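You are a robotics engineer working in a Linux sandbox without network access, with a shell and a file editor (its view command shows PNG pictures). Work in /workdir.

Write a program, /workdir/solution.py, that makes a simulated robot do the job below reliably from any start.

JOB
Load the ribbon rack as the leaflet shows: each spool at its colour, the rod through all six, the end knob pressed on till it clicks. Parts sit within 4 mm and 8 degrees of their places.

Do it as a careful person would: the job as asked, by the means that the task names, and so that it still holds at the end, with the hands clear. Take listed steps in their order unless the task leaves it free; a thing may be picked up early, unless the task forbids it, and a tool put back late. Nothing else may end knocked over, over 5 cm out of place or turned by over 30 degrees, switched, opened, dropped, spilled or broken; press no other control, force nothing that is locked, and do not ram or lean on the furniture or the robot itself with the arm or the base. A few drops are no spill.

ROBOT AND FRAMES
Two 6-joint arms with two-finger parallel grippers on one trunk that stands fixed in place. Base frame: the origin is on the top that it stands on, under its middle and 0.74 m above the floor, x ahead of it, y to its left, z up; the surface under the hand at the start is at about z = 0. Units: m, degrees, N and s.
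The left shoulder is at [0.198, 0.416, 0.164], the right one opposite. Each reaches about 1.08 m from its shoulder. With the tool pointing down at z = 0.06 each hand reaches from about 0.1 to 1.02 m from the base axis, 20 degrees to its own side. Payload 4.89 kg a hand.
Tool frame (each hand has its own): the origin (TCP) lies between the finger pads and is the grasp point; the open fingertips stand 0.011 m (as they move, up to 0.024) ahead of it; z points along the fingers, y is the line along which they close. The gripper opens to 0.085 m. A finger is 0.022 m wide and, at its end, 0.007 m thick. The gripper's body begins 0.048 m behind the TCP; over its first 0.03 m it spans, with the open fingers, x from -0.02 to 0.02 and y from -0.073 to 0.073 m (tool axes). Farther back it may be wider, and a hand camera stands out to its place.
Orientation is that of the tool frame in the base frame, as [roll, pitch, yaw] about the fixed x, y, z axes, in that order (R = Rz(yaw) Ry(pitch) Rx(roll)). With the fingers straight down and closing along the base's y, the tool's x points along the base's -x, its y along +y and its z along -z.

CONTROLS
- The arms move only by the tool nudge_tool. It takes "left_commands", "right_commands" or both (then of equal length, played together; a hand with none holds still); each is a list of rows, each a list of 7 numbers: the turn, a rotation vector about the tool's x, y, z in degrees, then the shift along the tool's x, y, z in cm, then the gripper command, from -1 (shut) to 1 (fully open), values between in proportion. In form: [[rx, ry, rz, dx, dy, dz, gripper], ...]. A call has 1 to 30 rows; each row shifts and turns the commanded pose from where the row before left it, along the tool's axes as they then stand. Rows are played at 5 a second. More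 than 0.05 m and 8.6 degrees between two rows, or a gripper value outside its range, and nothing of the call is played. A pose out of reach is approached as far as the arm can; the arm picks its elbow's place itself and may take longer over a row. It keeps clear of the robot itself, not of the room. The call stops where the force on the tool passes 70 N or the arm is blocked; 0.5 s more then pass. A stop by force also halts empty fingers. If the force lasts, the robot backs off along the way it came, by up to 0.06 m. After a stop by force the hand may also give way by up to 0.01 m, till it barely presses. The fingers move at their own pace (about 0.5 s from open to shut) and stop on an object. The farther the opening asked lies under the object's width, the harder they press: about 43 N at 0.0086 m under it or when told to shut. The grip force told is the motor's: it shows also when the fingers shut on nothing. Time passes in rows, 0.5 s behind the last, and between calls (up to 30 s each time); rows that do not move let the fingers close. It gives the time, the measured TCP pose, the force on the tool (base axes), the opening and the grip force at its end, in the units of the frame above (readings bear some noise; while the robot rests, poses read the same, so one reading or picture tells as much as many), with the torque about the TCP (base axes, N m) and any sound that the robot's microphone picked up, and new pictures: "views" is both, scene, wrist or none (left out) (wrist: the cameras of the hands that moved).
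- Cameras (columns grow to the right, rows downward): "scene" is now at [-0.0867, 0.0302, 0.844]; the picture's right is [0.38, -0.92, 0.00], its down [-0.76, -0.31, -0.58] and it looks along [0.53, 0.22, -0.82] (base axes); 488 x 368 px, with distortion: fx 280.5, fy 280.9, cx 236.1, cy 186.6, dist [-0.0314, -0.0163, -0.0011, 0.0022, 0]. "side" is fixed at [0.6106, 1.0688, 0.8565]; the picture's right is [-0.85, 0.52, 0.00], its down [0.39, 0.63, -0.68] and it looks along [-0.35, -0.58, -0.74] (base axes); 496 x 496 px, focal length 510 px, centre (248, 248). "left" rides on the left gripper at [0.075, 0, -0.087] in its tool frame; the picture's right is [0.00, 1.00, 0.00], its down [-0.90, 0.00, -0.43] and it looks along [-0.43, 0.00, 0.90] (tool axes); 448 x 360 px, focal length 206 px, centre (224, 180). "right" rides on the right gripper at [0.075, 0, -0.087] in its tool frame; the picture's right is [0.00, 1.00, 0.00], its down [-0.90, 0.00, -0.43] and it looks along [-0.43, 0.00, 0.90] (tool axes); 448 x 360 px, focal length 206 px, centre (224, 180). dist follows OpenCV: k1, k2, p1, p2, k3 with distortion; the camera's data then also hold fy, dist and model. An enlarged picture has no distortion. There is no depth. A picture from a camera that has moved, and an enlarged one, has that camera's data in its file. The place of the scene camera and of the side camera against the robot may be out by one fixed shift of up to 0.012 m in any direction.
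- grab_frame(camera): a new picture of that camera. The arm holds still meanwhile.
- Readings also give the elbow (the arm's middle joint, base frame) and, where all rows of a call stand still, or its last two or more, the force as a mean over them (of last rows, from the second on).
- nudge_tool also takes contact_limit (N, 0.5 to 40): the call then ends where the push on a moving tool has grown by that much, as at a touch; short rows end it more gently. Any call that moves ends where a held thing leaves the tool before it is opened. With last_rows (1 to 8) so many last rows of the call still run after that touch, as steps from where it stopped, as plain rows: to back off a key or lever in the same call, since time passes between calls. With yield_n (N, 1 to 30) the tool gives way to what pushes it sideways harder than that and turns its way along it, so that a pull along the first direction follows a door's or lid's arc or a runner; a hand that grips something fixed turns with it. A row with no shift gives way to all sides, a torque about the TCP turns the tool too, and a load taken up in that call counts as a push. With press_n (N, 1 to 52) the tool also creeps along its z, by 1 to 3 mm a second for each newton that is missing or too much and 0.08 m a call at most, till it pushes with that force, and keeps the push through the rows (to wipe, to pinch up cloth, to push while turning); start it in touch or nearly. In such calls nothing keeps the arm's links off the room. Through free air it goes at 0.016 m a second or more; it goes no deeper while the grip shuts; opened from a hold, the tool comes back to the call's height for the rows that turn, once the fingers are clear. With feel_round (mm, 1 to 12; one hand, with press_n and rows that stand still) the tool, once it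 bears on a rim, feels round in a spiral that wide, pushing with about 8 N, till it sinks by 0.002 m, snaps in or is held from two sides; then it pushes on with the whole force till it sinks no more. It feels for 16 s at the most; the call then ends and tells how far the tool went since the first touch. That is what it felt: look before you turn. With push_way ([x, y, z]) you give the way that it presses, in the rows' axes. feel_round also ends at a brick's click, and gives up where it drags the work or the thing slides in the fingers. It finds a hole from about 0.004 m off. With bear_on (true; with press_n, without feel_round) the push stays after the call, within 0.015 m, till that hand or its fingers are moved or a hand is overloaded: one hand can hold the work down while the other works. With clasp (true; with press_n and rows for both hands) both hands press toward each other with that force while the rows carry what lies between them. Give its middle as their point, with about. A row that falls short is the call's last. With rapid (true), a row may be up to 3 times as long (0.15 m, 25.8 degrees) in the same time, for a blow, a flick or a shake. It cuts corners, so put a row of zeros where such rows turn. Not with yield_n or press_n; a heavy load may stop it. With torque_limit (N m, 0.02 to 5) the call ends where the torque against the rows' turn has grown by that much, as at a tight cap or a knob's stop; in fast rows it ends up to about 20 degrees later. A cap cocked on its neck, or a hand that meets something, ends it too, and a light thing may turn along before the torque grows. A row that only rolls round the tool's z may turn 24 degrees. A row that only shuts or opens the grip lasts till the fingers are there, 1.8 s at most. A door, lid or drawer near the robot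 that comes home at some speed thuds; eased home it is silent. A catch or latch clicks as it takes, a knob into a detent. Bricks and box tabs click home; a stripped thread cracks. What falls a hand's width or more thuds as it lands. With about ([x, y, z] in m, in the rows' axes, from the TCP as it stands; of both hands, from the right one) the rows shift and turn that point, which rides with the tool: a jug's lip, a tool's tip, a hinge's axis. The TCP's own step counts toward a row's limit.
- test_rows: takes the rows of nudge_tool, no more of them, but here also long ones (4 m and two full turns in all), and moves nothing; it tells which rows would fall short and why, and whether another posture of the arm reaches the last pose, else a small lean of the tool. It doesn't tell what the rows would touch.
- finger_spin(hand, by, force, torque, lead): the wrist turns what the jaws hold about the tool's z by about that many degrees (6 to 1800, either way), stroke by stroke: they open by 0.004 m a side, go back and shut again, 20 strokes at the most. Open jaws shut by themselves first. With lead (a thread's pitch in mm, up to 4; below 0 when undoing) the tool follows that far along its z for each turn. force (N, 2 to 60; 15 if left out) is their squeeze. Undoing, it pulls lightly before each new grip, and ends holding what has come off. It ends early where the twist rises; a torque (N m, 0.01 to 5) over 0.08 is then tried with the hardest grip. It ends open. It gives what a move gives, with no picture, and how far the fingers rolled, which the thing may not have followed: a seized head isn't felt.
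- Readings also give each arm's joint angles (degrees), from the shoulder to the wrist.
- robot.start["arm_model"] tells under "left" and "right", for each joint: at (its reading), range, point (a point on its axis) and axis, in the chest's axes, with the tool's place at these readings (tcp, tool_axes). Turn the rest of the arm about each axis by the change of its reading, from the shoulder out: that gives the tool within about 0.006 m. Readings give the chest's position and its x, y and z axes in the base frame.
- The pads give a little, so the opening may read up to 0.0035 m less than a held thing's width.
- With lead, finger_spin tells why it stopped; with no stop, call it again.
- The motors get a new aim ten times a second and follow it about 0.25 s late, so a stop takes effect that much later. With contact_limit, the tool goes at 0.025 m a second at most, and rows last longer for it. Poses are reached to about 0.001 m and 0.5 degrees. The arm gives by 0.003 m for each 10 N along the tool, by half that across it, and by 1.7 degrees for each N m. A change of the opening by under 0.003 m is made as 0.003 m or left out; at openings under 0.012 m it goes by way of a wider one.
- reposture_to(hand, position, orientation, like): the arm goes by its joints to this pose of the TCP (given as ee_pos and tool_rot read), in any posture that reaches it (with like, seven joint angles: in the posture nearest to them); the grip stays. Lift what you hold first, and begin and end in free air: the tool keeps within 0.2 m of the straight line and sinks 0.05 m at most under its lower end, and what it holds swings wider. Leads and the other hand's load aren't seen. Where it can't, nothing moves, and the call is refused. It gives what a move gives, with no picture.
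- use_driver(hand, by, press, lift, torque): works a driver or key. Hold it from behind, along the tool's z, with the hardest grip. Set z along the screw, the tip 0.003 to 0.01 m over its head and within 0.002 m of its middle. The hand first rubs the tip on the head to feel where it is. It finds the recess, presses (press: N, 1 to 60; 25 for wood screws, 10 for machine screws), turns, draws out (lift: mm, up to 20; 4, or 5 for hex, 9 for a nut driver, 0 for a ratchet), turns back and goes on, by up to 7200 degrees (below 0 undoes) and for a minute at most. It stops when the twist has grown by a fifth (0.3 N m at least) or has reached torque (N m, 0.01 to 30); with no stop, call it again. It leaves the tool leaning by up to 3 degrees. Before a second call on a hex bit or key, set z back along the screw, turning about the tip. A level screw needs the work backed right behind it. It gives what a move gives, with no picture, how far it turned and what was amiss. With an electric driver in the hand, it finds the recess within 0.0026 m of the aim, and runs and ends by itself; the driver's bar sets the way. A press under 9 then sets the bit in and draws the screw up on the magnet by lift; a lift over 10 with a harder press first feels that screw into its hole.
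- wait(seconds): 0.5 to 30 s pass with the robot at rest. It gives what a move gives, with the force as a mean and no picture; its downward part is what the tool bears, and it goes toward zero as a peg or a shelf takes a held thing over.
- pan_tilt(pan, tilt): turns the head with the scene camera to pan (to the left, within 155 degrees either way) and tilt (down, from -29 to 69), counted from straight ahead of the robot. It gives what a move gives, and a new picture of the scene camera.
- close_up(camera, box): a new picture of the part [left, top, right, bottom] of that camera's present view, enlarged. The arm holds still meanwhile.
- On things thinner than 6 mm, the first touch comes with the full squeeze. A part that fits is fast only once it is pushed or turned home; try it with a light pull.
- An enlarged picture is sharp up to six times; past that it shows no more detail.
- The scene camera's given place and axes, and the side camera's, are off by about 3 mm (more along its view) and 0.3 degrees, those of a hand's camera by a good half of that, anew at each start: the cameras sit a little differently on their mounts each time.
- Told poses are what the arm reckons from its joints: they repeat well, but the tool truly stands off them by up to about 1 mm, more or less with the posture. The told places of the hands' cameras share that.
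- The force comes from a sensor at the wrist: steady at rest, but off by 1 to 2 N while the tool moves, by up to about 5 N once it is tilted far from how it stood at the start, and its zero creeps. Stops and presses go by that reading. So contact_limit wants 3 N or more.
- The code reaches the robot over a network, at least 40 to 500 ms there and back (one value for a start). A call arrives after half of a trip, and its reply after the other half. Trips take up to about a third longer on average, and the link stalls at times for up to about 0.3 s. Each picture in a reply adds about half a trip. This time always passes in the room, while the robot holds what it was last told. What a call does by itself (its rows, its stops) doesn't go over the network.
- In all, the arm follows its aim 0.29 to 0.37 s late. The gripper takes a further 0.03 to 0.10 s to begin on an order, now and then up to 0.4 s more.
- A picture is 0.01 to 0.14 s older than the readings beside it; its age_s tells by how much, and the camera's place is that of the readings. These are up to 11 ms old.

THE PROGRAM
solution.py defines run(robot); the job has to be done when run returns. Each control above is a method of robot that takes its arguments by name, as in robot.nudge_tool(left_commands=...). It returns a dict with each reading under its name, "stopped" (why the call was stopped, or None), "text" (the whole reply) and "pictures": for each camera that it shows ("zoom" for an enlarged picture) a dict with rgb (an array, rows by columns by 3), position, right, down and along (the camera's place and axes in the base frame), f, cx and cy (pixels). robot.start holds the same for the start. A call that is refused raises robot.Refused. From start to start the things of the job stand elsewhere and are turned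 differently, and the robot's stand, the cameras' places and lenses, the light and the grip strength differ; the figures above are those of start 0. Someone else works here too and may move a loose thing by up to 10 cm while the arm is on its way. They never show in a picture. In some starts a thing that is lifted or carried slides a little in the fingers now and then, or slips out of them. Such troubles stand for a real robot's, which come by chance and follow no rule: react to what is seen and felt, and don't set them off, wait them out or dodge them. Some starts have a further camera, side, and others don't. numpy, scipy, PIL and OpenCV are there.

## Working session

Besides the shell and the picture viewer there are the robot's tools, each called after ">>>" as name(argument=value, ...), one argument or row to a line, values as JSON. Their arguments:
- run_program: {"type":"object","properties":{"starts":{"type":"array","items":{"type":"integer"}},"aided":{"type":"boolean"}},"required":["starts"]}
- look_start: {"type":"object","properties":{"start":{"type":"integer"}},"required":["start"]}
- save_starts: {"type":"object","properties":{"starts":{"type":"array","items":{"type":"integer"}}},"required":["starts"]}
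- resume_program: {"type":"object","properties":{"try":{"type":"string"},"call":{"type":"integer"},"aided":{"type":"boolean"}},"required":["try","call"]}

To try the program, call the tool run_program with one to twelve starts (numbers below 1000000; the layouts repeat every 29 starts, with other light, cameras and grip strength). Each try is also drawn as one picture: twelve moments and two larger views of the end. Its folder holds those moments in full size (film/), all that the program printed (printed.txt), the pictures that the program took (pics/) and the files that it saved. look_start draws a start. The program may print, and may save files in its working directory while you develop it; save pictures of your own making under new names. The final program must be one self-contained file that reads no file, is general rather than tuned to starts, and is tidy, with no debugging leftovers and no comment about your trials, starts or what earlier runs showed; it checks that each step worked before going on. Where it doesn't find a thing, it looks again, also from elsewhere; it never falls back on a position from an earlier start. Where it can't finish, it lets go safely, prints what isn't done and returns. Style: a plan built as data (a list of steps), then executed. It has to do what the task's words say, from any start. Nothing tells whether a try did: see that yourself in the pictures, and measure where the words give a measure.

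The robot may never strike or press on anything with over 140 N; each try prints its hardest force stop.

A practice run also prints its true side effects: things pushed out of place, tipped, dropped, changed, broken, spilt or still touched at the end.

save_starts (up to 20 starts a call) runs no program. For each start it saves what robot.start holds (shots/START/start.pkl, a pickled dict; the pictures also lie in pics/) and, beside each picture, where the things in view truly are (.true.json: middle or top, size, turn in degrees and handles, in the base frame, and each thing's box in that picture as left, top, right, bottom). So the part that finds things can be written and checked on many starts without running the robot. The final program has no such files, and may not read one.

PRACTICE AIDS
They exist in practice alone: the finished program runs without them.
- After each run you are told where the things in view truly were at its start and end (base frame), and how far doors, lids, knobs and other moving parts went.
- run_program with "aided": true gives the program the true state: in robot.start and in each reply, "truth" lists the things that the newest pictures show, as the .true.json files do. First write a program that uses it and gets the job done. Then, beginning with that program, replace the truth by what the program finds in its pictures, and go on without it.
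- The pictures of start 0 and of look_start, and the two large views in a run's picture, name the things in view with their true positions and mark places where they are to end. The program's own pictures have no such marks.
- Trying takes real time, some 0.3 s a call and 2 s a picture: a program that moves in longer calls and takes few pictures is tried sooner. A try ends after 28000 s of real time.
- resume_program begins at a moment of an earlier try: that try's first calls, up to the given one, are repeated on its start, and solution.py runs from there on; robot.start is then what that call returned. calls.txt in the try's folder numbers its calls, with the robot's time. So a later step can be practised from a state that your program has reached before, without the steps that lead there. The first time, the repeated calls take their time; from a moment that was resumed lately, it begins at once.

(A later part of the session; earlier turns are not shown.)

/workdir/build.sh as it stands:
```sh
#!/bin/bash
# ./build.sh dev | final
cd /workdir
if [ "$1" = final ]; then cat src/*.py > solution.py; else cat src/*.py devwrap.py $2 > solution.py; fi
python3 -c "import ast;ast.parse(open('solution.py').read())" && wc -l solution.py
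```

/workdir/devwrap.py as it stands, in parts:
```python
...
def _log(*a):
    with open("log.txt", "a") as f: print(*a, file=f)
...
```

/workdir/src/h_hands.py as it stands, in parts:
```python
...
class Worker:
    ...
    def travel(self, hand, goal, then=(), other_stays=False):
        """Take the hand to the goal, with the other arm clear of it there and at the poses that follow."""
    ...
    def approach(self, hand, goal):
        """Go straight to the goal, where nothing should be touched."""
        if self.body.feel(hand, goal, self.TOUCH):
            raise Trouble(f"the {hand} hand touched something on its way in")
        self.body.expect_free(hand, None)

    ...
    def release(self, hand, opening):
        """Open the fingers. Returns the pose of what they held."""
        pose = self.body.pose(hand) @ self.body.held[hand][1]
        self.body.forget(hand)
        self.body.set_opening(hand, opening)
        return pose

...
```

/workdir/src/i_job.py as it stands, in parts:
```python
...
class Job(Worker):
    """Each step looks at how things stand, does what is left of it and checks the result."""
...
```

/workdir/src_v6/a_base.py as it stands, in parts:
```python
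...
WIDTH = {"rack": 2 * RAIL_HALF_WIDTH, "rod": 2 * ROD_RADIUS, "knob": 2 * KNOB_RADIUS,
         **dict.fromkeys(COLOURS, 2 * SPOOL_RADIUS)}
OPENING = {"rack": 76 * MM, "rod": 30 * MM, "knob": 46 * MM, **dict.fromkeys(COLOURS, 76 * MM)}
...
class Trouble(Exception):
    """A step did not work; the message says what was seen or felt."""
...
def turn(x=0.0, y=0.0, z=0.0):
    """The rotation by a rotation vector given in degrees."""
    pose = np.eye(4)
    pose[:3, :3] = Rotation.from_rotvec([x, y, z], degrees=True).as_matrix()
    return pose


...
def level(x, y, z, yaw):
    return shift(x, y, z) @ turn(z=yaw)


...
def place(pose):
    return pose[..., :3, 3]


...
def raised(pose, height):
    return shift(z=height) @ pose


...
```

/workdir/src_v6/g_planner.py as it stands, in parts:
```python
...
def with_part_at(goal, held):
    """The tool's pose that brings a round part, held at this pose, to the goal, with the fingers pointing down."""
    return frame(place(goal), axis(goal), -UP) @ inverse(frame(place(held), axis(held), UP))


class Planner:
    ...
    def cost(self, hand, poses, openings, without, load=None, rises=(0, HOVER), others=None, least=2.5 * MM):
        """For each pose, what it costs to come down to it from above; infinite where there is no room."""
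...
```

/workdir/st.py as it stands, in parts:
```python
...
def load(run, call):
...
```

```bash
cd /workdir && cat x_drop.py; sed -n '/def turn_rack/,/def check_spools/p' src/i_job.py
```

```text
_play = Body.play; _due = {}
def _drop_play(self, waypoints, **o):
    if not _due:
        rng = np.random.default_rng(int(abs(self.robot.start["pictures"]["left"]["position"][0]) * 1e4) + int(np.asarray(self.robot.start["pictures"]["left"]["rgb"]).sum()))
        _due.update(rod=int(rng.integers(4, 12)), knob=int(rng.integers(1, 16)), none=0)
        print(_due)
    for hand, poses in waypoints.items():
        name = self.held[hand] and self.held[hand][0]
        if name in _due and len(waypoints) == 1 and not o:
            if _due[name] < len(poses):
                n = _due.pop(name)
                if n: _play(self, {hand: poses[:n]})
                print("dropping", name, np.round(place(self.pose(hand)), 3)); _log("DROP", name)
                self.call("nudge_tool", **{hand + "_commands": [[0] * 6 + [2 * (WIDTH[name] + 0.008) / FULL_OPENING - 1]]})
                self.call("nudge_tool", **{hand + "_commands": [[0] * 6 + [-1]]})
                self.check_grips()
                return _play(self, {hand: poses[n:]})
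            _due[name] -= len(poses)
    return _play(self, waypoints, **o)
Body.play = _drop_play
ATTEMPTS = 4
    def turn_rack(self):
        """Stand the empty rack across the board, its purple end to the right, where both ends can be reached."""
        for _ in range(4):
            move = None if self.table.fitted else self.planner.rack_move()
            if move is None:
                return
            hand, grip, goal = move
            if self.take(hand, "rack", grip):
                self.rise(hand, 0.02)
                self.set_down(hand, goal)
            self.inspect("rack")
        raise Trouble("the rack does not come to stand where both its ends can be reached")

    def pick_up(self, name, ways):
        """Take a spool or the knob in a way that leads to its place; while there is none, set it down better."""
        for _ in range(7):
            way = self.planner.taking(name, ways())
            if way is None:
                self.inspect(name)
                way = self.planner.taking(name, ways())
            hand, grip, stand = way or self.planner.freeing(name)
            if self.take(hand, name, grip, look=way is not None, askew=way is None):
                self.rise(hand, 0.035)
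                if stand is None:
                    return hand
                self.set_down(hand, stand)
        raise Trouble(f"the {title(name)} does not stay in place")

    def load_spool(self, colour):
        """Stand the spool on its rim, take it from above and lower it into the slot at its dot."""
        body, table = self.body, self.table
        if colour in table.fitted:
            return
        hand = self.pick_up(colour, lambda: self.planner.seatings(colour))
        if not any(self.lower_spool(hand, colour) for _ in range(4)):
            raise Trouble(f"the {colour} spool does not go down into its slot")
        self.release(hand, 0.068)
        table.fitted[colour] = seat(colour)
        body.slide(hand, raised(body.aim[hand], 0.03), 0.01)
        self.rise(hand, 0.05)

    def lower_spool(self, hand, colour):
        """Measure the held spool and the rack in one picture and lower the spool. Returns whether it is seated."""
        body, table = self.body, self.table
        over = self.planner.over_slot(colour, table.pose("rack"))
        self.travel(hand, raised(over, 0.074), [over])
        tool, dots = body.pose(hand), key_points("rack", table.pose("rack"))
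        near = dots[np.argsort(np.linalg.norm(dots - place(tool @ shift(0.045)), axis=1))[:4]]
        picture = self.eyes.close(hand, np.vstack([near, key_points(colour, tool @ body.held[hand][1])]), 8 * MM)
        self.refit_spool(hand, picture)
        if self.refit_rack([picture], 2) > 5 * MM:
            return False
        rack, (_, held) = table.pose("rack"), body.held[hand]
        goal = with_part_at(frame(place(rack @ seat(colour)), over[:3, 0] @ rack[:3, 0] * rack[:3, 0]),
                            frame(place(held), axis(held) * axis(held)[0]))
        clear_of_plate = moved(goal, 1.5 * MM * goal[:3, 0] * (colour in ("red", "purple")))
        self.approach(hand, raised(clear_of_plate, 0.06))
        if not body.feel(hand, raised(clear_of_plate, 0.021), 4.0):
            self.settle(hand, raised(goal, 0.021))
            body.feel(hand, raised(body.aim[hand], -0.026), 4.0, 2.5 * MM)
        if self.way_to(hand, goal, -UP) < 3 * MM:
            return True
        body.slide(hand, raised(body.aim[hand], 0.06), 0.015)
        return False

    def check_spools(self):
```

```bash
cd /workdir && cat > x_strip.py <<'E'

_pick = Job.pick_up; _rng = np.random.default_rng(None); _todo = {"knob": 3, "orange": 1, "red": 1, "blue": 1}
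def _pick_and_lose(self, name, ways):
    hand = _pick(self, name, ways)
    if not _todo.get(name): return hand
    _todo[name] -= 1
    body, table = self.body, self.table; held = body.held[hand][1]; bx, by, _ = place(table.board)
    for _ in range(300):
        x, y = _rng.uniform(0.04, bx - 0.26 - 0.03), by + _rng.uniform(-0.4, 0.4)
        pose = level(x, y, WIDTH[name] / 2 + 0.003, _rng.uniform(0, 360)) @ turn(y=90)
        tool = with_part_at(pose, held)
        if np.isfinite(self.planner.cost(hand, tool, [OPENING[name]], [name], body.load[hand], least=0.008)[0]): break
    else: return hand
    self.travel(hand, raised(tool, 0.085), [tool]); self.approach(hand, tool)
    _log("DROP", name, np.round(place(pose) * 1000))
    self.release(hand, OPENING[name]); table.loose.pop(name, None)
    raise Trouble("test drop")
Job.pick_up = _pick_and_lose
ATTEMPTS = 11
E
./build.sh dev x_strip.py
```

```text
2230 solution.py
```

>>> run_program(
  starts=[0,1,24,12,27,5],
)

```text
start 0: the program ran to its end; ended at 1340 s after 721 calls; force stops 0; side effects: none; picture: runs/058_start0/film.png
truly, at the start (base frame, m): ribbon rack middle [0.338, 0.327, 0.04], turned -107.0 degrees; red ribbon spool middle [0.203, 0.082, 0.02], turned -100.0 degrees; orange ribbon spool middle [0.399, 0.531, 0.022], turned 61.0 degrees; yellow ribbon spool middle [0.197, 0.18, 0.019], turned 55.0 degrees; green ribbon spool middle [0.319, 0.666, 0.022], turned 77.0 degrees; blue ribbon spool middle [0.4, 0.697, 0.022], turned 5.0 degrees; purple ribbon spool middle [0.256, 0.584, 0.022], turned 95.0 degrees; spool rod middle [0.458, 0.138, 0.03], turned 180.0 degrees; rod end knob middle [0.487, 0.533, 0.02], turned 115.0 degrees; storage label middle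 [0.267, 0.825, 0.075], turned -90.0 degrees; label feeder middle [0.293, 0.825, 0.038], turned -90.0 degrees; washing soda box middle [0.317, 0.965, 0.018], turned 3.0 degrees; liner box middle [0.317, 1.05, 0.02], turned -2.0 degrees; rod rest middle [0.457, 0.14, 0.02], turned -90.0 degrees; polishing cloth middle [0.285, -0.185, 0.019], its own corners [[0.326, -0.287, 0.002], [0.292, -0.167, 0.001], [0.291, -0.086, 0.001], [0.172, -0.256, 0.001]], 35% lying open; carton leaflet middle [0.516, 1.14, 0.133], turned -90.0 degrees
truly, at the end (base frame, m): ribbon rack middle [0.364, 0.342, 0.04], turned -90.0 degrees; red ribbon spool middle [0.37, 0.424, 0.051], turned 0.0 degrees; orange ribbon spool middle [0.37, 0.39, 0.051], turned 0.0 degrees; yellow ribbon spool middle [0.37, 0.36, 0.051], turned -180.0 degrees; green ribbon spool middle [0.37, 0.328, 0.051], turned 0.0 degrees; blue ribbon spool middle [0.37, 0.296, 0.051], turned 0.0 degrees; purple ribbon spool middle [0.37, 0.262, 0.051], turned 0.0 degrees; spool rod middle [0.37, 0.338, 0.053], turned -180.0 degrees; rod end knob middle [0.37, 0.461, 0.053], turned 0.0 degrees; ribbon rack leaflet middle [0.631, 0.34, 0.142], turned -90.0 degrees; grey work board middle [0.472, 0.34, 0.005], turned -90.0 degrees; polishing cloth middle [0.285, -0.185, 0.019], its own corners [[0.326, -0.287, 0.002], [0.292, -0.167, 0.001], [0.291, -0.086, 0.001], [0.172, -0.256, 0.001]], 35% lying open; rod rest middle [0.458, 0.14, 0.02], turned -90.0 degrees
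Could not put the red spool at its dot: test drop.
Could not put the orange spool at its dot: test drop.
Could not put the blue spool at its dot: test drop.
Could not press the knob on at the red end: test drop.
Could not press the knob on at the red end: test drop.
Could not press the knob on at the red end: test drop.
The rack is loaded and the knob has clicked.

start 1: the program ran to its end; ended at 1148 s after 763 calls; force stops 0; side effects: none; picture: runs/058_start1/film.png
truly, at the start (base frame, m): ribbon rack middle [0.311, -0.166, 0.04], turned -14.0 degrees; red ribbon spool middle [0.188, -0.589, 0.018], turned -24.0 degrees; orange ribbon spool middle [0.371, -0.031, 0.022], turned -89.0 degrees; yellow ribbon spool middle [0.198, -0.483, 0.021], turned 0.0 degrees; green ribbon spool middle [0.212, 0.09, 0.022], turned -73.0 degrees; blue ribbon spool middle [0.383, 0.052, 0.022], turned -117.0 degrees; purple ribbon spool middle [0.204, -0.034, 0.022], turned -121.0 degrees; spool rod middle [0.451, -0.453, 0.03], turned -179.0 degrees; rod end knob middle [0.463, -0.003, 0.02], turned -45.0 degrees; ribbon rack leaflet middle [0.622, -0.249, 0.142], turned -89.0 degrees; grey work board middle [0.463, -0.25, 0.005], turned -89.0 degrees; rod rest middle [0.45, -0.45, 0.02], turned -89.0 degrees; label feeder middle [0.293, 0.225, 0.038], turned -90.0 degrees; storage label middle [0.267, 0.225, 0.075], turned -90.0 degrees
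truly, at the end (base frame, m): ribbon rack middle [0.349, -0.245, 0.04], turned -89.0 degrees; red ribbon spool middle [0.354, -0.164, 0.051], turned 1.0 degrees; orange ribbon spool middle [0.354, -0.196, 0.051], turned 1.0 degrees; yellow ribbon spool middle [0.355, -0.228, 0.051], turned -179.0 degrees; green ribbon spool middle [0.355, -0.26, 0.051], turned -179.0 degrees; blue ribbon spool middle [0.355, -0.291, 0.051], turned 1.0 degrees; purple ribbon spool middle [0.356, -0.324, 0.051], turned -179.0 degrees; spool rod middle [0.355, -0.249, 0.053], turned -179.0 degrees; rod end knob middle [0.353, -0.126, 0.053], turned 1.0 degrees; storage label middle [0.267, 0.225, 0.075], turned -90.0 degrees; label feeder middle [0.293, 0.225, 0.038], turned -90.0 degrees; grey work board middle [0.463, -0.25, 0.005], turned -89.0 degrees; ribbon rack leaflet middle [0.622, -0.249, 0.142], turned -89.0 degrees; washing soda box middle [0.317, 0.365, 0.018], turned 3.0 degrees
Could not put the red spool at its dot: test drop.
Could not put the orange spool at its dot: test drop.
Could not put the blue spool at its dot: test drop.
Could not press the knob on at the red end: test drop.
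Could not press the knob on at the red end: test drop.
Could not press the knob on at the red end: test drop.
The rack is loaded and the knob has clicked.

start 24: the program ran to its end; ended at 1279 s after 760 calls; force stops 0; side effects: none; picture: runs/058_start24/film.png
truly, at the start (base frame, m): ribbon rack middle [0.334, 0.07, 0.04], turned -91.0 degrees; red ribbon spool middle [0.225, -0.2, 0.022], turned -147.0 degrees; orange ribbon spool middle [0.373, 0.284, 0.022], turned 51.0 degrees; yellow ribbon spool middle [0.197, -0.102, 0.022], turned -5.0 degrees; green ribbon spool middle [0.214, 0.351, 0.022], turned -27.0 degrees; blue ribbon spool middle [0.377, 0.369, 0.022], turned -91.0 degrees; purple ribbon spool middle [0.184, 0.217, 0.018], turned -79.0 degrees; spool rod middle [0.441, -0.155, 0.03], turned 179.0 degrees; rod end knob middle [0.416, 0.177, 0.02], turned 36.0 degrees; grey work board middle [0.46, 0.047, 0.005], turned -91.0 degrees; ribbon rack leaflet middle [0.619, 0.043, 0.142], turned -91.0 degrees; carton leaflet middle [0.516, 0.84, 0.133], turned -90.0 degrees; rod rest middle [0.44, -0.153, 0.02], turned -91.0 degrees; storage label middle [0.267, 0.525, 0.075], turned -90.0 degrees; label feeder middle [0.293, 0.525, 0.038], turned -90.0 degrees; washing soda box middle [0.317, 0.665, 0.018], turned 3.0 degrees
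truly, at the end (base frame, m): ribbon rack middle [0.335, 0.071, 0.04], turned -91.0 degrees; red ribbon spool middle [0.343, 0.153, 0.051], turned 179.0 degrees; orange ribbon spool middle [0.342, 0.12, 0.051], turned -1.0 degrees; yellow ribbon spool middle [0.341, 0.088, 0.051], turned -1.0 degrees; green ribbon spool middle [0.341, 0.056, 0.051], turned 179.0 degrees; blue ribbon spool middle [0.34, 0.025, 0.051], turned -1.0 degrees; purple ribbon spool middle [0.339, -0.008, 0.051], turned 179.0 degrees; spool rod middle [0.341, 0.067, 0.053], turned 179.0 degrees; rod end knob middle [0.344, 0.19, 0.053], turned -1.0 degrees; ribbon rack leaflet middle [0.618, 0.043, 0.142], turned -91.0 degrees; rod rest middle [0.44, -0.153, 0.02], turned -91.0 degrees; grey work board middle [0.46, 0.047, 0.005], turned -91.0 degrees
Could not put the red spool at its dot: test drop.
Could not put the orange spool at its dot: test drop.
Could not put the blue spool at its dot: test drop.
Could not press the knob on at the red end: test drop.
Could not press the knob on at the red end: test drop.
Could not press the knob on at the red end: the left fingers shut to 0 mm, not to 22 mm.
Could not press the knob on at the red end: the left hand touched something on its way in.
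The rack is loaded and the knob has clicked.

start 12: the program ran to its end; ended at 1189 s after 773 calls; force stops 0; side effects: none; picture: runs/058_start12/film.png
truly, at the start (base frame, m): ribbon rack middle [0.346, 0.36, 0.04], turned -90.0 degrees; red ribbon spool middle [0.313, -0.033, 0.022], turned -104.0 degrees; orange ribbon spool middle [0.39, 0.612, 0.022], turned -176.0 degrees; yellow ribbon spool middle [0.247, 0.1, 0.022], turned -155.0 degrees; green ribbon spool middle [0.3, 0.702, 0.022], turned -175.0 degrees; blue ribbon spool middle [0.398, 0.729, 0.022], turned -87.0 degrees; purple ribbon spool middle [0.278, 0.604, 0.022], turned -116.0 degrees; spool rod middle [0.458, 0.138, 0.03], turned 180.0 degrees; rod end knob middle [0.481, 0.529, 0.02], turned 43.0 degrees; rod rest middle [0.457, 0.14, 0.02], turned -90.0 degrees; grey work board middle [0.472, 0.34, 0.005], turned -90.0 degrees; ribbon rack leaflet middle [0.631, 0.34, 0.142], turned -90.0 degrees; polishing cloth middle [0.285, -0.185, 0.019], its own corners [[0.326, -0.287, 0.002], [0.292, -0.167, 0.001], [0.291, -0.086, 0.001], [0.172, -0.256, 0.001]], 35% lying open; storage label middle [0.267, 0.825, 0.075], turned -90.0 degrees; label feeder middle [0.293, 0.825, 0.038], turned -90.0 degrees
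truly, at the end (base frame, m): ribbon rack middle [0.347, 0.364, 0.04], turned -90.0 degrees; red ribbon spool middle [0.352, 0.446, 0.051], turned -180.0 degrees; orange ribbon spool middle [0.352, 0.414, 0.051], turned 0.0 degrees; yellow ribbon spool middle [0.353, 0.382, 0.051], turned 0.0 degrees; green ribbon spool middle [0.353, 0.35, 0.051], turned -180.0 degrees; blue ribbon spool middle [0.353, 0.317, 0.051], turned -180.0 degrees; purple ribbon spool middle [0.353, 0.285, 0.051], turned -180.0 degrees; spool rod middle [0.353, 0.361, 0.053], turned -180.0 degrees; rod end knob middle [0.352, 0.483, 0.053], turned -180.0 degrees; ribbon rack leaflet middle [0.631, 0.34, 0.142], turned -90.0 degrees; grey work board middle [0.472, 0.34, 0.005], turned -90.0 degrees; polishing cloth middle [0.285, -0.185, 0.019], its own corners [[0.326, -0.287, 0.002], [0.292, -0.167, 0.001], [0.291, -0.086, 0.001], [0.172, -0.256, 0.001]], 35% lying open; rod rest middle [0.457, 0.14, 0.02], turned -90.0 degrees
Could not put the red spool at its dot: test drop.
Could not put the orange spool at its dot: test drop.
Could not put the blue spool at its dot: test drop.
Could not press the knob on at the red end: test drop.
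Could not press the knob on at the red end: the knob is not where it was.
Could not press the knob on at the red end: test drop.
Could not press the knob on at the red end: test drop.
The rack is loaded and the knob has clicked.

start 27: the program ran to its end; ended at 852 s after 532 calls; force stops 0; side effects: none; picture: runs/058_start27/film.png
truly, at the start (base frame, m): ribbon rack middle [0.379, -0.237, 0.04], turned -169.0 degrees; red ribbon spool middle [0.331, -0.603, 0.022], turned -128.0 degrees; orange ribbon spool middle [0.379, -0.024, 0.022], turned -90.0 degrees; yellow ribbon spool middle [0.202, -0.502, 0.02], turned 159.0 degrees; green ribbon spool middle [0.209, 0.082, 0.022], turned 169.0 degrees; blue ribbon spool middle [0.398, 0.093, 0.022], turned 18.0 degrees; purple ribbon spool middle [0.295, -0.058, 0.022], turned 72.0 degrees; spool rod middle [0.457, -0.446, 0.03], turned -180.0 degrees; rod end knob middle [0.422, -0.087, 0.02], turned 35.0 degrees; ribbon rack leaflet middle [0.629, -0.242, 0.142], turned -90.0 degrees; storage label middle [0.267, 0.225, 0.075], turned -90.0 degrees; label feeder middle [0.293, 0.225, 0.038], turned -90.0 degrees; grey work board middle [0.47, -0.243, 0.005], turned -90.0 degrees; rod rest middle [0.456, -0.443, 0.02], turned -90.0 degrees
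truly, at the end (base frame, m): ribbon rack middle [0.363, -0.248, 0.04], turned -90.0 degrees; red ribbon spool middle [0.37, -0.167, 0.051], turned 0.0 degrees; orange ribbon spool middle [0.37, -0.2, 0.051], turned 0.0 degrees; yellow ribbon spool middle [0.369, -0.231, 0.051], turned 180.0 degrees; green ribbon spool middle [0.369, -0.264, 0.051], turned 180.0 degrees; blue ribbon spool middle [0.369, -0.295, 0.051], turned 0.0 degrees; purple ribbon spool middle [0.369, -0.328, 0.051], turned 0.0 degrees; spool rod middle [0.369, -0.252, 0.053], turned 180.0 degrees; rod end knob middle [0.37, -0.13, 0.053], turned 180.0 degrees; carton leaflet middle [0.516, 0.54, 0.133], turned -90.0 degrees; grey work board middle [0.47, -0.243, 0.005], turned -90.0 degrees; ribbon rack leaflet middle [0.629, -0.242, 0.142], turned -90.0 degrees; liner box middle [0.317, 0.45, 0.02], turned -2.0 degrees
Could not put the red spool at its dot: test drop.
Could not put the orange spool at its dot: test drop.
Could not put the blue spool at its dot: test drop.
The rack is loaded and the knob has clicked.

start 5: the program ran to its end; ended at 1855 s after 1147 calls; force stops 0; side effects: rib knob on the floor; picture: runs/058_start5/film.png
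truly, at the start (base frame, m): ribbon rack middle [0.333, 0.359, 0.04], turned 104.0 degrees; red ribbon spool middle [0.316, 0.017, 0.022], turned -172.0 degrees; orange ribbon spool middle [0.385, 0.53, 0.022], turned -13.0 degrees; yellow ribbon spool middle [0.201, 0.115, 0.02], turned -67.0 degrees; green ribbon spool middle [0.244, 0.679, 0.022], turned 71.0 degrees; blue ribbon spool middle [0.363, 0.697, 0.022], turned -147.0 degrees; purple ribbon spool middle [0.234, 0.594, 0.022], turned 76.0 degrees; spool rod middle [0.458, 0.138, 0.03], turned 180.0 degrees; rod end knob middle [0.47, 0.482, 0.02], turned -40.0 degrees; storage label middle [0.267, 0.825, 0.075], turned -90.0 degrees; label feeder middle [0.293, 0.825, 0.038], turned -90.0 degrees; washing soda box middle [0.317, 0.965, 0.018], turned 3.0 degrees; rod rest middle [0.457, 0.14, 0.02], turned -90.0 degrees; liner box middle [0.317, 1.05, 0.02], turned -2.0 degrees; carton leaflet middle [0.516, 1.14, 0.133], turned -90.0 degrees; polishing cloth middle [0.285, -0.185, 0.019], its own corners [[0.326, -0.287, 0.002], [0.292, -0.167, 0.001], [0.291, -0.086, 0.001], [0.172, -0.256, 0.001]], 35% lying open
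truly, at the end (base frame, m): ribbon rack middle [0.368, 0.34, 0.04], turned -91.0 degrees; red ribbon spool middle [0.375, 0.421, 0.051], turned 179.0 degrees; orange ribbon spool middle [0.374, 0.386, 0.051], turned 179.0 degrees; yellow ribbon spool middle [0.374, 0.357, 0.051], turned -1.0 degrees; green ribbon spool middle [0.374, 0.325, 0.051], turned 179.0 degrees; blue ribbon spool middle [0.373, 0.293, 0.051], turned -1.0 degrees; purple ribbon spool middle [0.373, 0.259, 0.051], turned -1.0 degrees; spool rod middle [0.374, 0.336, 0.053], turned 179.0 degrees; rod end knob middle [-0.46, 0.405, -0.729], turned -119.0 degrees; ribbon rack leaflet middle [0.631, 0.34, 0.142], turned -90.0 degrees; grey work board middle [0.472, 0.34, 0.005], turned -90.0 degrees; rod rest middle [0.457, 0.14, 0.02], turned -90.0 degrees; polishing cloth middle [0.285, -0.185, 0.019], its own corners [[0.326, -0.287, 0.002], [0.292, -0.167, 0.001], [0.291, -0.086, 0.001], [0.172, -0.256, 0.001]], 35% lying open
Could not put the red spool at its dot: test drop.
Could not put the orange spool at its dot: test drop.
Could not put the blue spool at its dot: test drop.
Could not press the knob on at the red end: the knob has slipped out of the fingers.
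Could not press the knob on at the red end: the knob does not stay in place.
Could not press the knob on at the red end: the knob does not stay in place.
Could not press the knob on at the red end: the knob is not where it was.
Could not press the knob on at the red end: the knob is not where it was.
Could not press the knob on at the red end: the knob is not where it was.
Could not press the knob on at the red end: the knob is not where it was.
Could not press the knob on at the red end: the knob is not where it was.
Could not press the knob on at the red end: the knob is not where it was.
Could not press the knob on at the red end: the knob is not where it was.
Could not press the knob on at the red end: the knob is not where it was.
Not done: the knob has not clicked onto the rod.
```

```bash
cd /workdir && ls && cat build.sh && tail -60 runs/058_start5/log.txt
```

```text
build.sh
c1.py
c2.py
c3.py
c4.py
dev.py
devwrap.py
e1.py
e2.py
e3.py
ed.py
exp.py
lg.sh
m1.py
mont.py
p1.py
p2.py
pic.py
pics
pr.py
probe.py
q1.py
q2.py
resume.sh
runs
sheet.py
shots
solution.py
solution_v4.py
solution_v5.py
solution_v6.py
src
src_v1
src_v2
src_v2b
src_v3
src_v4
src_v5
src_v6
st.py
start0
summ.py
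summ2.py
t1.py
t2.py
t3.py
t4.py
t5.py
t6.py
t7.py
t8.py
t9.py
t_expo.py
tri.py
v
x_cam.py
x_drop.py
x_hang.py
x_knob.py
x_near.py
x_near_full.py
x_other.py
x_self.py
x_slip.py
x_strip.py
xlib.py
#!/bin/bash
# ./build.sh dev | final
cd /workdir
if [ "$1" = final ]; then cat src/*.py > solution.py; else cat src/*.py devwrap.py $2 > solution.py; fi
python3 -c "import ast;ast.parse(open('solution.py').read())" && wc -l solution.py
    fit [374.7, 430.2, 53.3] z[0.015, 1.0, 0.0] yaw -90.9 moved [0.0, 0.0, 0.0] found [0.0]
  #1102 t=1783.2   right x15 at [499.8, -164.1, 361.1] miss [-0.6, -0.8, 0.3] 0.26deg F [-0.4, 0.4, 1.5] w 85.1  
  #1104 t=1786.4   left x10 at [335.7, 136.0, 353.5] miss [-0.3, -0.0, 0.3] 0.33deg F [1.7, 0.3, -1.1] w 84.8  
  #1105 t=None close_up {'camera': 'left', 'box': [78, 0, 365, 230]}   
  #1107 t=1790.2   left x11 at [335.7, 536.4, 352.0] miss [-0.3, 0.4, -1.2] 0.10deg F [1.6, 0.0, -1.3] w 84.8  
  #1108 t=None close_up {'camera': 'left', 'box': [79, 0, 367, 231]}   
    locate knob: None 
  #1110 t=1797.1   left x25 at [273.0, 36.0, 345.6] miss [0.5, -0.0, 0.8] 0.19deg F [1.9, 0.2, -1.3] w 84.8  
  #1111 t=None close_up {'camera': 'left', 'box': [98, 20, 350, 222]}   
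  #1113 t=1804.7   left x30 at [404.8, 448.2, 345.0] miss [-0.6, 0.2, -1.5] 0.44deg F [1.6, 0.1, -1.2] w 84.8  
  #1114 t=1809.9   left x21 at [272.2, 635.2, 343.3] miss [-0.3, -0.8, -1.5] 0.19deg F [1.9, -0.1, -1.7] w 84.8  
  #1115 t=None close_up {'camera': 'left', 'box': [97, 19, 350, 222]}   
    locate knob: None 
  #1117 t=1814.5   left x13 at [347.8, 203.1, 354.6] miss [-1.2, 0.1, 1.4] 0.10deg F [1.7, -0.2, -1.3] w 84.8  
  #1118 t=None grab_frame {'camera': 'left'}   
    locate knob: None 
  #1120 t=1817.5   left x7 at [350.1, 442.4, 352.6] miss [1.1, -0.6, -0.6] 0.20deg F [1.6, -0.4, -1.4] w 84.8  
  #1121 t=None grab_frame {'camera': 'left'}   
    locate knob: None 
  #1123 t=1824.0   left x24 at [348.0, -50.3, 354.8] miss [-1.0, 0.7, 1.6] 0.37deg F [1.5, 0.1, -1.3] w 84.8  
  #1124 t=None grab_frame {'camera': 'left'}   
    locate knob: None 
  #1126 t=1830.8   left x25 at [350.1, 749.6, 351.2] miss [1.1, 0.6, -2.0] 0.22deg F [1.6, -0.4, -1.4] w 84.8  
  #1127 t=None grab_frame {'camera': 'left'}   
    locate knob: None 
  #1129 t=1835.3   left x14 at [346.8, 228.6, 353.0] miss [-2.2, -0.4, -0.2] 0.10deg F [1.5, -0.2, -1.9] w 84.8  
  #1130 t=None grab_frame {'camera': 'left'}   
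    locate knob: None 
  #1132 t=1838.5   left x7 at [349.4, 469.0, 352.7] miss [0.4, -0.0, -0.5] 0.22deg F [1.5, -0.5, -1.6] w 84.8  
  #1133 t=None grab_frame {'camera': 'left'}   
    locate knob: None 
    locate knob: None 
    locate knob: [399.0, 414.5, 20.0] z[-0.734, 0.679, 0.0] yaw 137.2 
== stand the rack where both ends can be reached (call 1133, cpu 61)
== put the red spool at its dot (call 1133, cpu 61)
== put the orange spool at its dot (call 1133, cpu 61)
== put the yellow spool at its dot (call 1133, cpu 61)
== put the green spool at its dot (call 1133, cpu 61)
== put the blue spool at its dot (call 1133, cpu 61)
== put the purple spool at its dot (call 1133, cpu 61)
== check the six spools (call 1133, cpu 61)
== start the rod in the purple end (call 1133, cpu 61)
== push the rod through (call 1133, cpu 61)
== press the knob on at the red end (call 1133, cpu 61)
  #1135 t=1842.0   left x7 at [327.2, 346.8, 168.8] miss [0.1, 0.3, 0.0] 0.00deg F [1.8, -0.4, -1.2] w 84.8  
  #1136 t=None close_up {'camera': 'left', 'box': [148, 62, 294, 180]}   
    fit [373.9, 339.6, 9.0] z[0.0, 0.0, 1.0] yaw -91.0 moved [0.6, -0.7, 0.0] found [1.0, 1.0, 1.0, 1.0]
  #1138 t=1844.3   left x3 at [394.0, 384.3, 148.9] miss [0.3, 0.3, 0.3] 0.10deg F [1.3, -0.5, -1.8] w 84.8  
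  #1139 t=None close_up {'camera': 'left', 'box': [178, 91, 267, 163]}   
    locate knob: None 
  #1140 t=None grab_frame {'camera': 'left'}   
    locate knob: None 
!! TROUBLE the knob is not where it was
== let go (call 1140, cpu 61)
  #1141 t=1847.1 wait {'seconds': 1.0}   
  #1142 t=1850.2  {'cl': 15.0} left x11 at [393.6, 384.0, 199.5] miss [-0.4, -0.3, -0.5] 0.04deg F [1.7, 0.1, -1.6] w 84.8  
  #1143 t=1851.3  {'cl': 15.0} right x1 at [499.7, -163.9, 361.5] miss [-0.1, 0.2, 0.4] 0.09deg F [-0.2, 0.4, 1.3] w 85.1  
== take the hands clear (call 1143, cpu 61)
  #1145 t=1854.0   left x7 at [366.1, 285.5, 374.6] miss [-0.4, -0.5, -0.8] 0.23deg F [1.6, 0.1, -2.0] w 84.8  
  #1147 t=1855.3   right x1 at [500.6, -163.1, 361.3] miss [0.2, 0.2, 0.5] 0.10deg F [-0.2, 0.2, 1.4] w 85.1  
```

```bash
cd /workdir && grep -n "TROUBLE\|^== " runs/058_start5/log.txt | head -60; cat x_strip.py
```

```text
1:== find the board (call 0, cpu 0)
8:== find the rack (call 8, cpu 1)
14:== check the left camera (call 14, cpu 1)
27:== check the right camera (call 29, cpu 1)
43:== find the parts (call 49, cpu 3)
66:== stand the rack where both ends can be reached (call 60, cpu 3)
85:== put the red spool at its dot (call 79, cpu 7)
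117:!! TROUBLE test drop
118:== let go (call 111, cpu 9)
122:== take the hands clear (call 114, cpu 9)
126:== find the board (call 119, cpu 9)
127:== find the rack (call 119, cpu 9)
133:== check the left camera (call 125, cpu 9)
134:== check the right camera (call 125, cpu 9)
135:== find the parts (call 125, cpu 9)
178:== stand the rack where both ends can be reached (call 157, cpu 11)
179:== put the red spool at its dot (call 157, cpu 12)
203:== put the orange spool at its dot (call 179, cpu 13)
229:!! TROUBLE test drop
230:== let go (call 205, cpu 14)
234:== take the hands clear (call 208, cpu 14)
238:== find the board (call 213, cpu 14)
239:== find the rack (call 213, cpu 14)
245:== check the left camera (call 219, cpu 14)
246:== check the right camera (call 219, cpu 14)
247:== find the parts (call 219, cpu 14)
293:== stand the rack where both ends can be reached (call 254, cpu 17)
294:== put the red spool at its dot (call 254, cpu 17)
295:== put the orange spool at its dot (call 254, cpu 17)
320:== put the yellow spool at its dot (call 277, cpu 18)
355:== put the green spool at its dot (call 311, cpu 19)
390:== put the blue spool at its dot (call 345, cpu 20)
419:!! TROUBLE test drop
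420:== let go (call 374, cpu 21)
424:== take the hands clear (call 377, cpu 21)
428:== find the board (call 382, cpu 21)
429:== find the rack (call 382, cpu 21)
435:== check the left camera (call 388, cpu 22)
436:== check the right camera (call 388, cpu 22)
437:== find the parts (call 388, cpu 22)
473:== stand the rack where both ends can be reached (call 417, cpu 24)
474:== put the red spool at its dot (call 417, cpu 24)
475:== put the orange spool at its dot (call 417, cpu 24)
476:== put the yellow spool at its dot (call 417, cpu 24)
477:== put the green spool at its dot (call 417, cpu 24)
478:== put the blue spool at its dot (call 417, cpu 24)
501:== put the purple spool at its dot (call 438, cpu 24)
536:== check the six spools (call 472, cpu 25)
546:== start the rod in the purple end (call 475, cpu 25)
572:== push the rod through (call 503, cpu 26)
607:== press the knob on at the red end (call 521, cpu 26)
626:!! TROUBLE the knob has slipped out of the fingers
627:== let go (call 541, cpu 27)
631:== take the hands clear (call 544, cpu 27)
636:== find the board (call 550, cpu 27)
637:== find the rack (call 550, cpu 27)
644:== check the left camera (call 558, cpu 27)
645:== check the right camera (call 558, cpu 27)
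646:== find the parts (call 558, cpu 27)
679:== stand the rack where both ends can be reached (call 584, cpu 28)

_pick = Job.pick_up; _rng = np.random.default_rng(None); _todo = {"knob": 3, "orange": 1, "red": 1, "blue": 1}
def _pick_and_lose(self, name, ways):
    hand = _pick(self, name, ways)
    if not _todo.get(name): return hand
    _todo[name] -= 1
    body, table = self.body, self.table; held = body.held[hand][1]; bx, by, _ = place(table.board)
    for _ in range(300):
        x, y = _rng.uniform(0.04, bx - 0.26 - 0.03), by + _rng.uniform(-0.4, 0.4)
        pose = level(x, y, WIDTH[name] / 2 + 0.003, _rng.uniform(0, 360)) @ turn(y=90)
        tool = with_part_at(pose, held)
        if np.isfinite(self.planner.cost(hand, tool, [OPENING[name]], [name], body.load[hand], least=0.008)[0]): break
    else: return hand
    self.travel(hand, raised(tool, 0.085), [tool]); self.approach(hand, tool)
    _log("DROP", name, np.round(place(pose) * 1000))
    self.release(hand, OPENING[name]); table.loose.pop(name, None)
    raise Trouble("test drop")
Job.pick_up = _pick_and_lose
ATTEMPTS = 11
```

```bash
cd /workdir && wc -l src/*.py && cat src/j_plan.py && grep -n "def \|^class " src/h_hands.py src/i_job.py
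```

```text
   269 src/a_base.py
   106 src/b_arm.py
   254 src/c_body.py
   178 src/d_vision.py
   160 src/e_finders.py
   137 src/f_table.py
   285 src/g_planner.py
   272 src/h_hands.py
   422 src/i_job.py
    41 src/j_plan.py
  2124 total


# ---------------------------------------------------------------- the plan

Step = collections.namedtuple("Step", "what action arguments", defaults=[()])

PLAN = [
    Step("find the board", Job.find_work),
    Step("find the rack", Job.find_rack),
    *[Step(f"check the {hand} camera", Job.calibrate, [hand]) for hand in HANDS],
    Step("find the parts", Job.find_parts),
    Step("stand the rack where both ends can be reached", Job.turn_rack),
    *[Step(f"put the {colour} spool at its dot", Job.load_spool, [colour]) for colour in COLOURS],
    Step("check the six spools", Job.check_spools),
    Step("start the rod in the purple end", Job.start_rod),
    Step("push the rod through", Job.push_rod),
    Step("press the knob on at the red end", Job.fit_knob),
    Step("check the knob", Job.check_knob),
    Step("take the hands clear", Job.withdraw),
]
RETREAT = [Step("let go", Job.let_go), Step("take the hands clear", Job.withdraw)]
ATTEMPTS = 8


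def run(robot):
    """Work through the plan. After a trouble, retreat and go through it again: finished steps pass at once."""
    job, steps = Job(robot), collections.deque(PLAN)
    failures = collections.Counter()
    while steps:
        step = steps.popleft()
        try:
            step.action(job, *step.arguments)
        except (Trouble, ValueError, cv2.error) as trouble:
            print(f"Could not {step.what}: {trouble}.")
            failures[step.what] += 1
            if max(failures.values()) < ATTEMPTS:
                steps = collections.deque(RETREAT + PLAN)
            elif failures[step.what] == ATTEMPTS:
                steps = collections.deque(RETREAT)
    undone = job.undone()
    print("Not done: " + "; ".join(undone) + "." if undone else "The rack is loaded and the knob has clicked.")
src/h_hands.py:5:def around(pose, margin):
src/h_hands.py:10:def key_points(name, pose):
src/h_hands.py:17:def above(point):
src/h_hands.py:22:class Worker:
src/h_hands.py:28:    def __init__(self, robot):
src/h_hands.py:35:    def travel(self, hand, goal, then=(), other_stays=False):
src/h_hands.py:49:    def park(self, hand, needed):
src/h_hands.py:64:    def gather(self, hand):
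src/h_hands.py:71:    def rise(self, hand, height):
src/h_hands.py:74:    def approach(self, hand, goal):
src/h_hands.py:80:    def settle(self, hand, goal, tolerance=0.4 * MM, point=(0, 0, 0)):
src/h_hands.py:88:    def way_to(self, hand, goal, direction):
src/h_hands.py:94:    def face(self, points, reach, other_stays=False, **options):
src/h_hands.py:107:    def look(self, points, reach, **options):
src/h_hands.py:111:    def locate(self, name, pictures, area, least=FAIR_MATCH):
src/h_hands.py:123:    def measure(self, hand, name):
src/h_hands.py:143:    def weigh_knob(self, pose, picture):
src/h_hands.py:153:    def is_hidden(self, hand, name):
src/h_hands.py:158:    def inspect(self, name, reach=0.22, **options):
src/h_hands.py:166:    def refit_rack(self, pictures, dots=3):
src/h_hands.py:176:    def refit_spool(self, hand, picture):
src/h_hands.py:185:    def refit_knob(self, hand):
src/h_hands.py:198:    def take(self, hand, name, grip, look=True, askew=False):
src/h_hands.py:217:    def shut(self, hand, name, askew=False):
src/h_hands.py:222:    def release(self, hand, opening):
src/h_hands.py:229:    def set_down(self, hand, goal, slack=0.012):
src/h_hands.py:241:    def let_go(self):
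src/h_hands.py:265:    def withdraw(self):
src/i_job.py:5:class Job(Worker):
src/i_job.py:10:    def undone(self):
src/i_job.py:19:    def find_work(self):
src/i_job.py:36:    def overviews(self):
src/i_job.py:44:        def stands(yaw, lean, spread):
src/i_job.py:59:    def seek(self, names):
src/i_job.py:74:    def calibrate(self, hand):
src/i_job.py:95:    def find_rack(self):
src/i_job.py:98:    def find_parts(self):
src/i_job.py:113:    def review_slots(self):
src/i_job.py:130:    def review_rod(self, other_stays=False):
src/i_job.py:150:    def turn_rack(self):
src/i_job.py:163:    def pick_up(self, name, ways):
src/i_job.py:178:    def load_spool(self, colour):
src/i_job.py:191:    def lower_spool(self, hand, colour):
src/i_job.py:215:    def check_spools(self):
src/i_job.py:224:    def start_rod(self):
src/i_job.py:240:    def insert_rod(self, hold, drop):
src/i_job.py:259:    def line_up_rod(self, hold):
src/i_job.py:271:        def dislike(camera):
src/i_job.py:286:    def brace_rack(self):
src/i_job.py:296:    def unbrace_rack(self):
src/i_job.py:300:    def push_rod(self):
src/i_job.py:332:    def fit_knob(self):
src/i_job.py:355:    def back_rod(self):
src/i_job.py:366:    def offer_knob(self, drop):
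src/i_job.py:384:    def squeeze(self, most):
src/i_job.py:398:    def push_knob(self):
src/i_job.py:411:    def check_knob(self):
```

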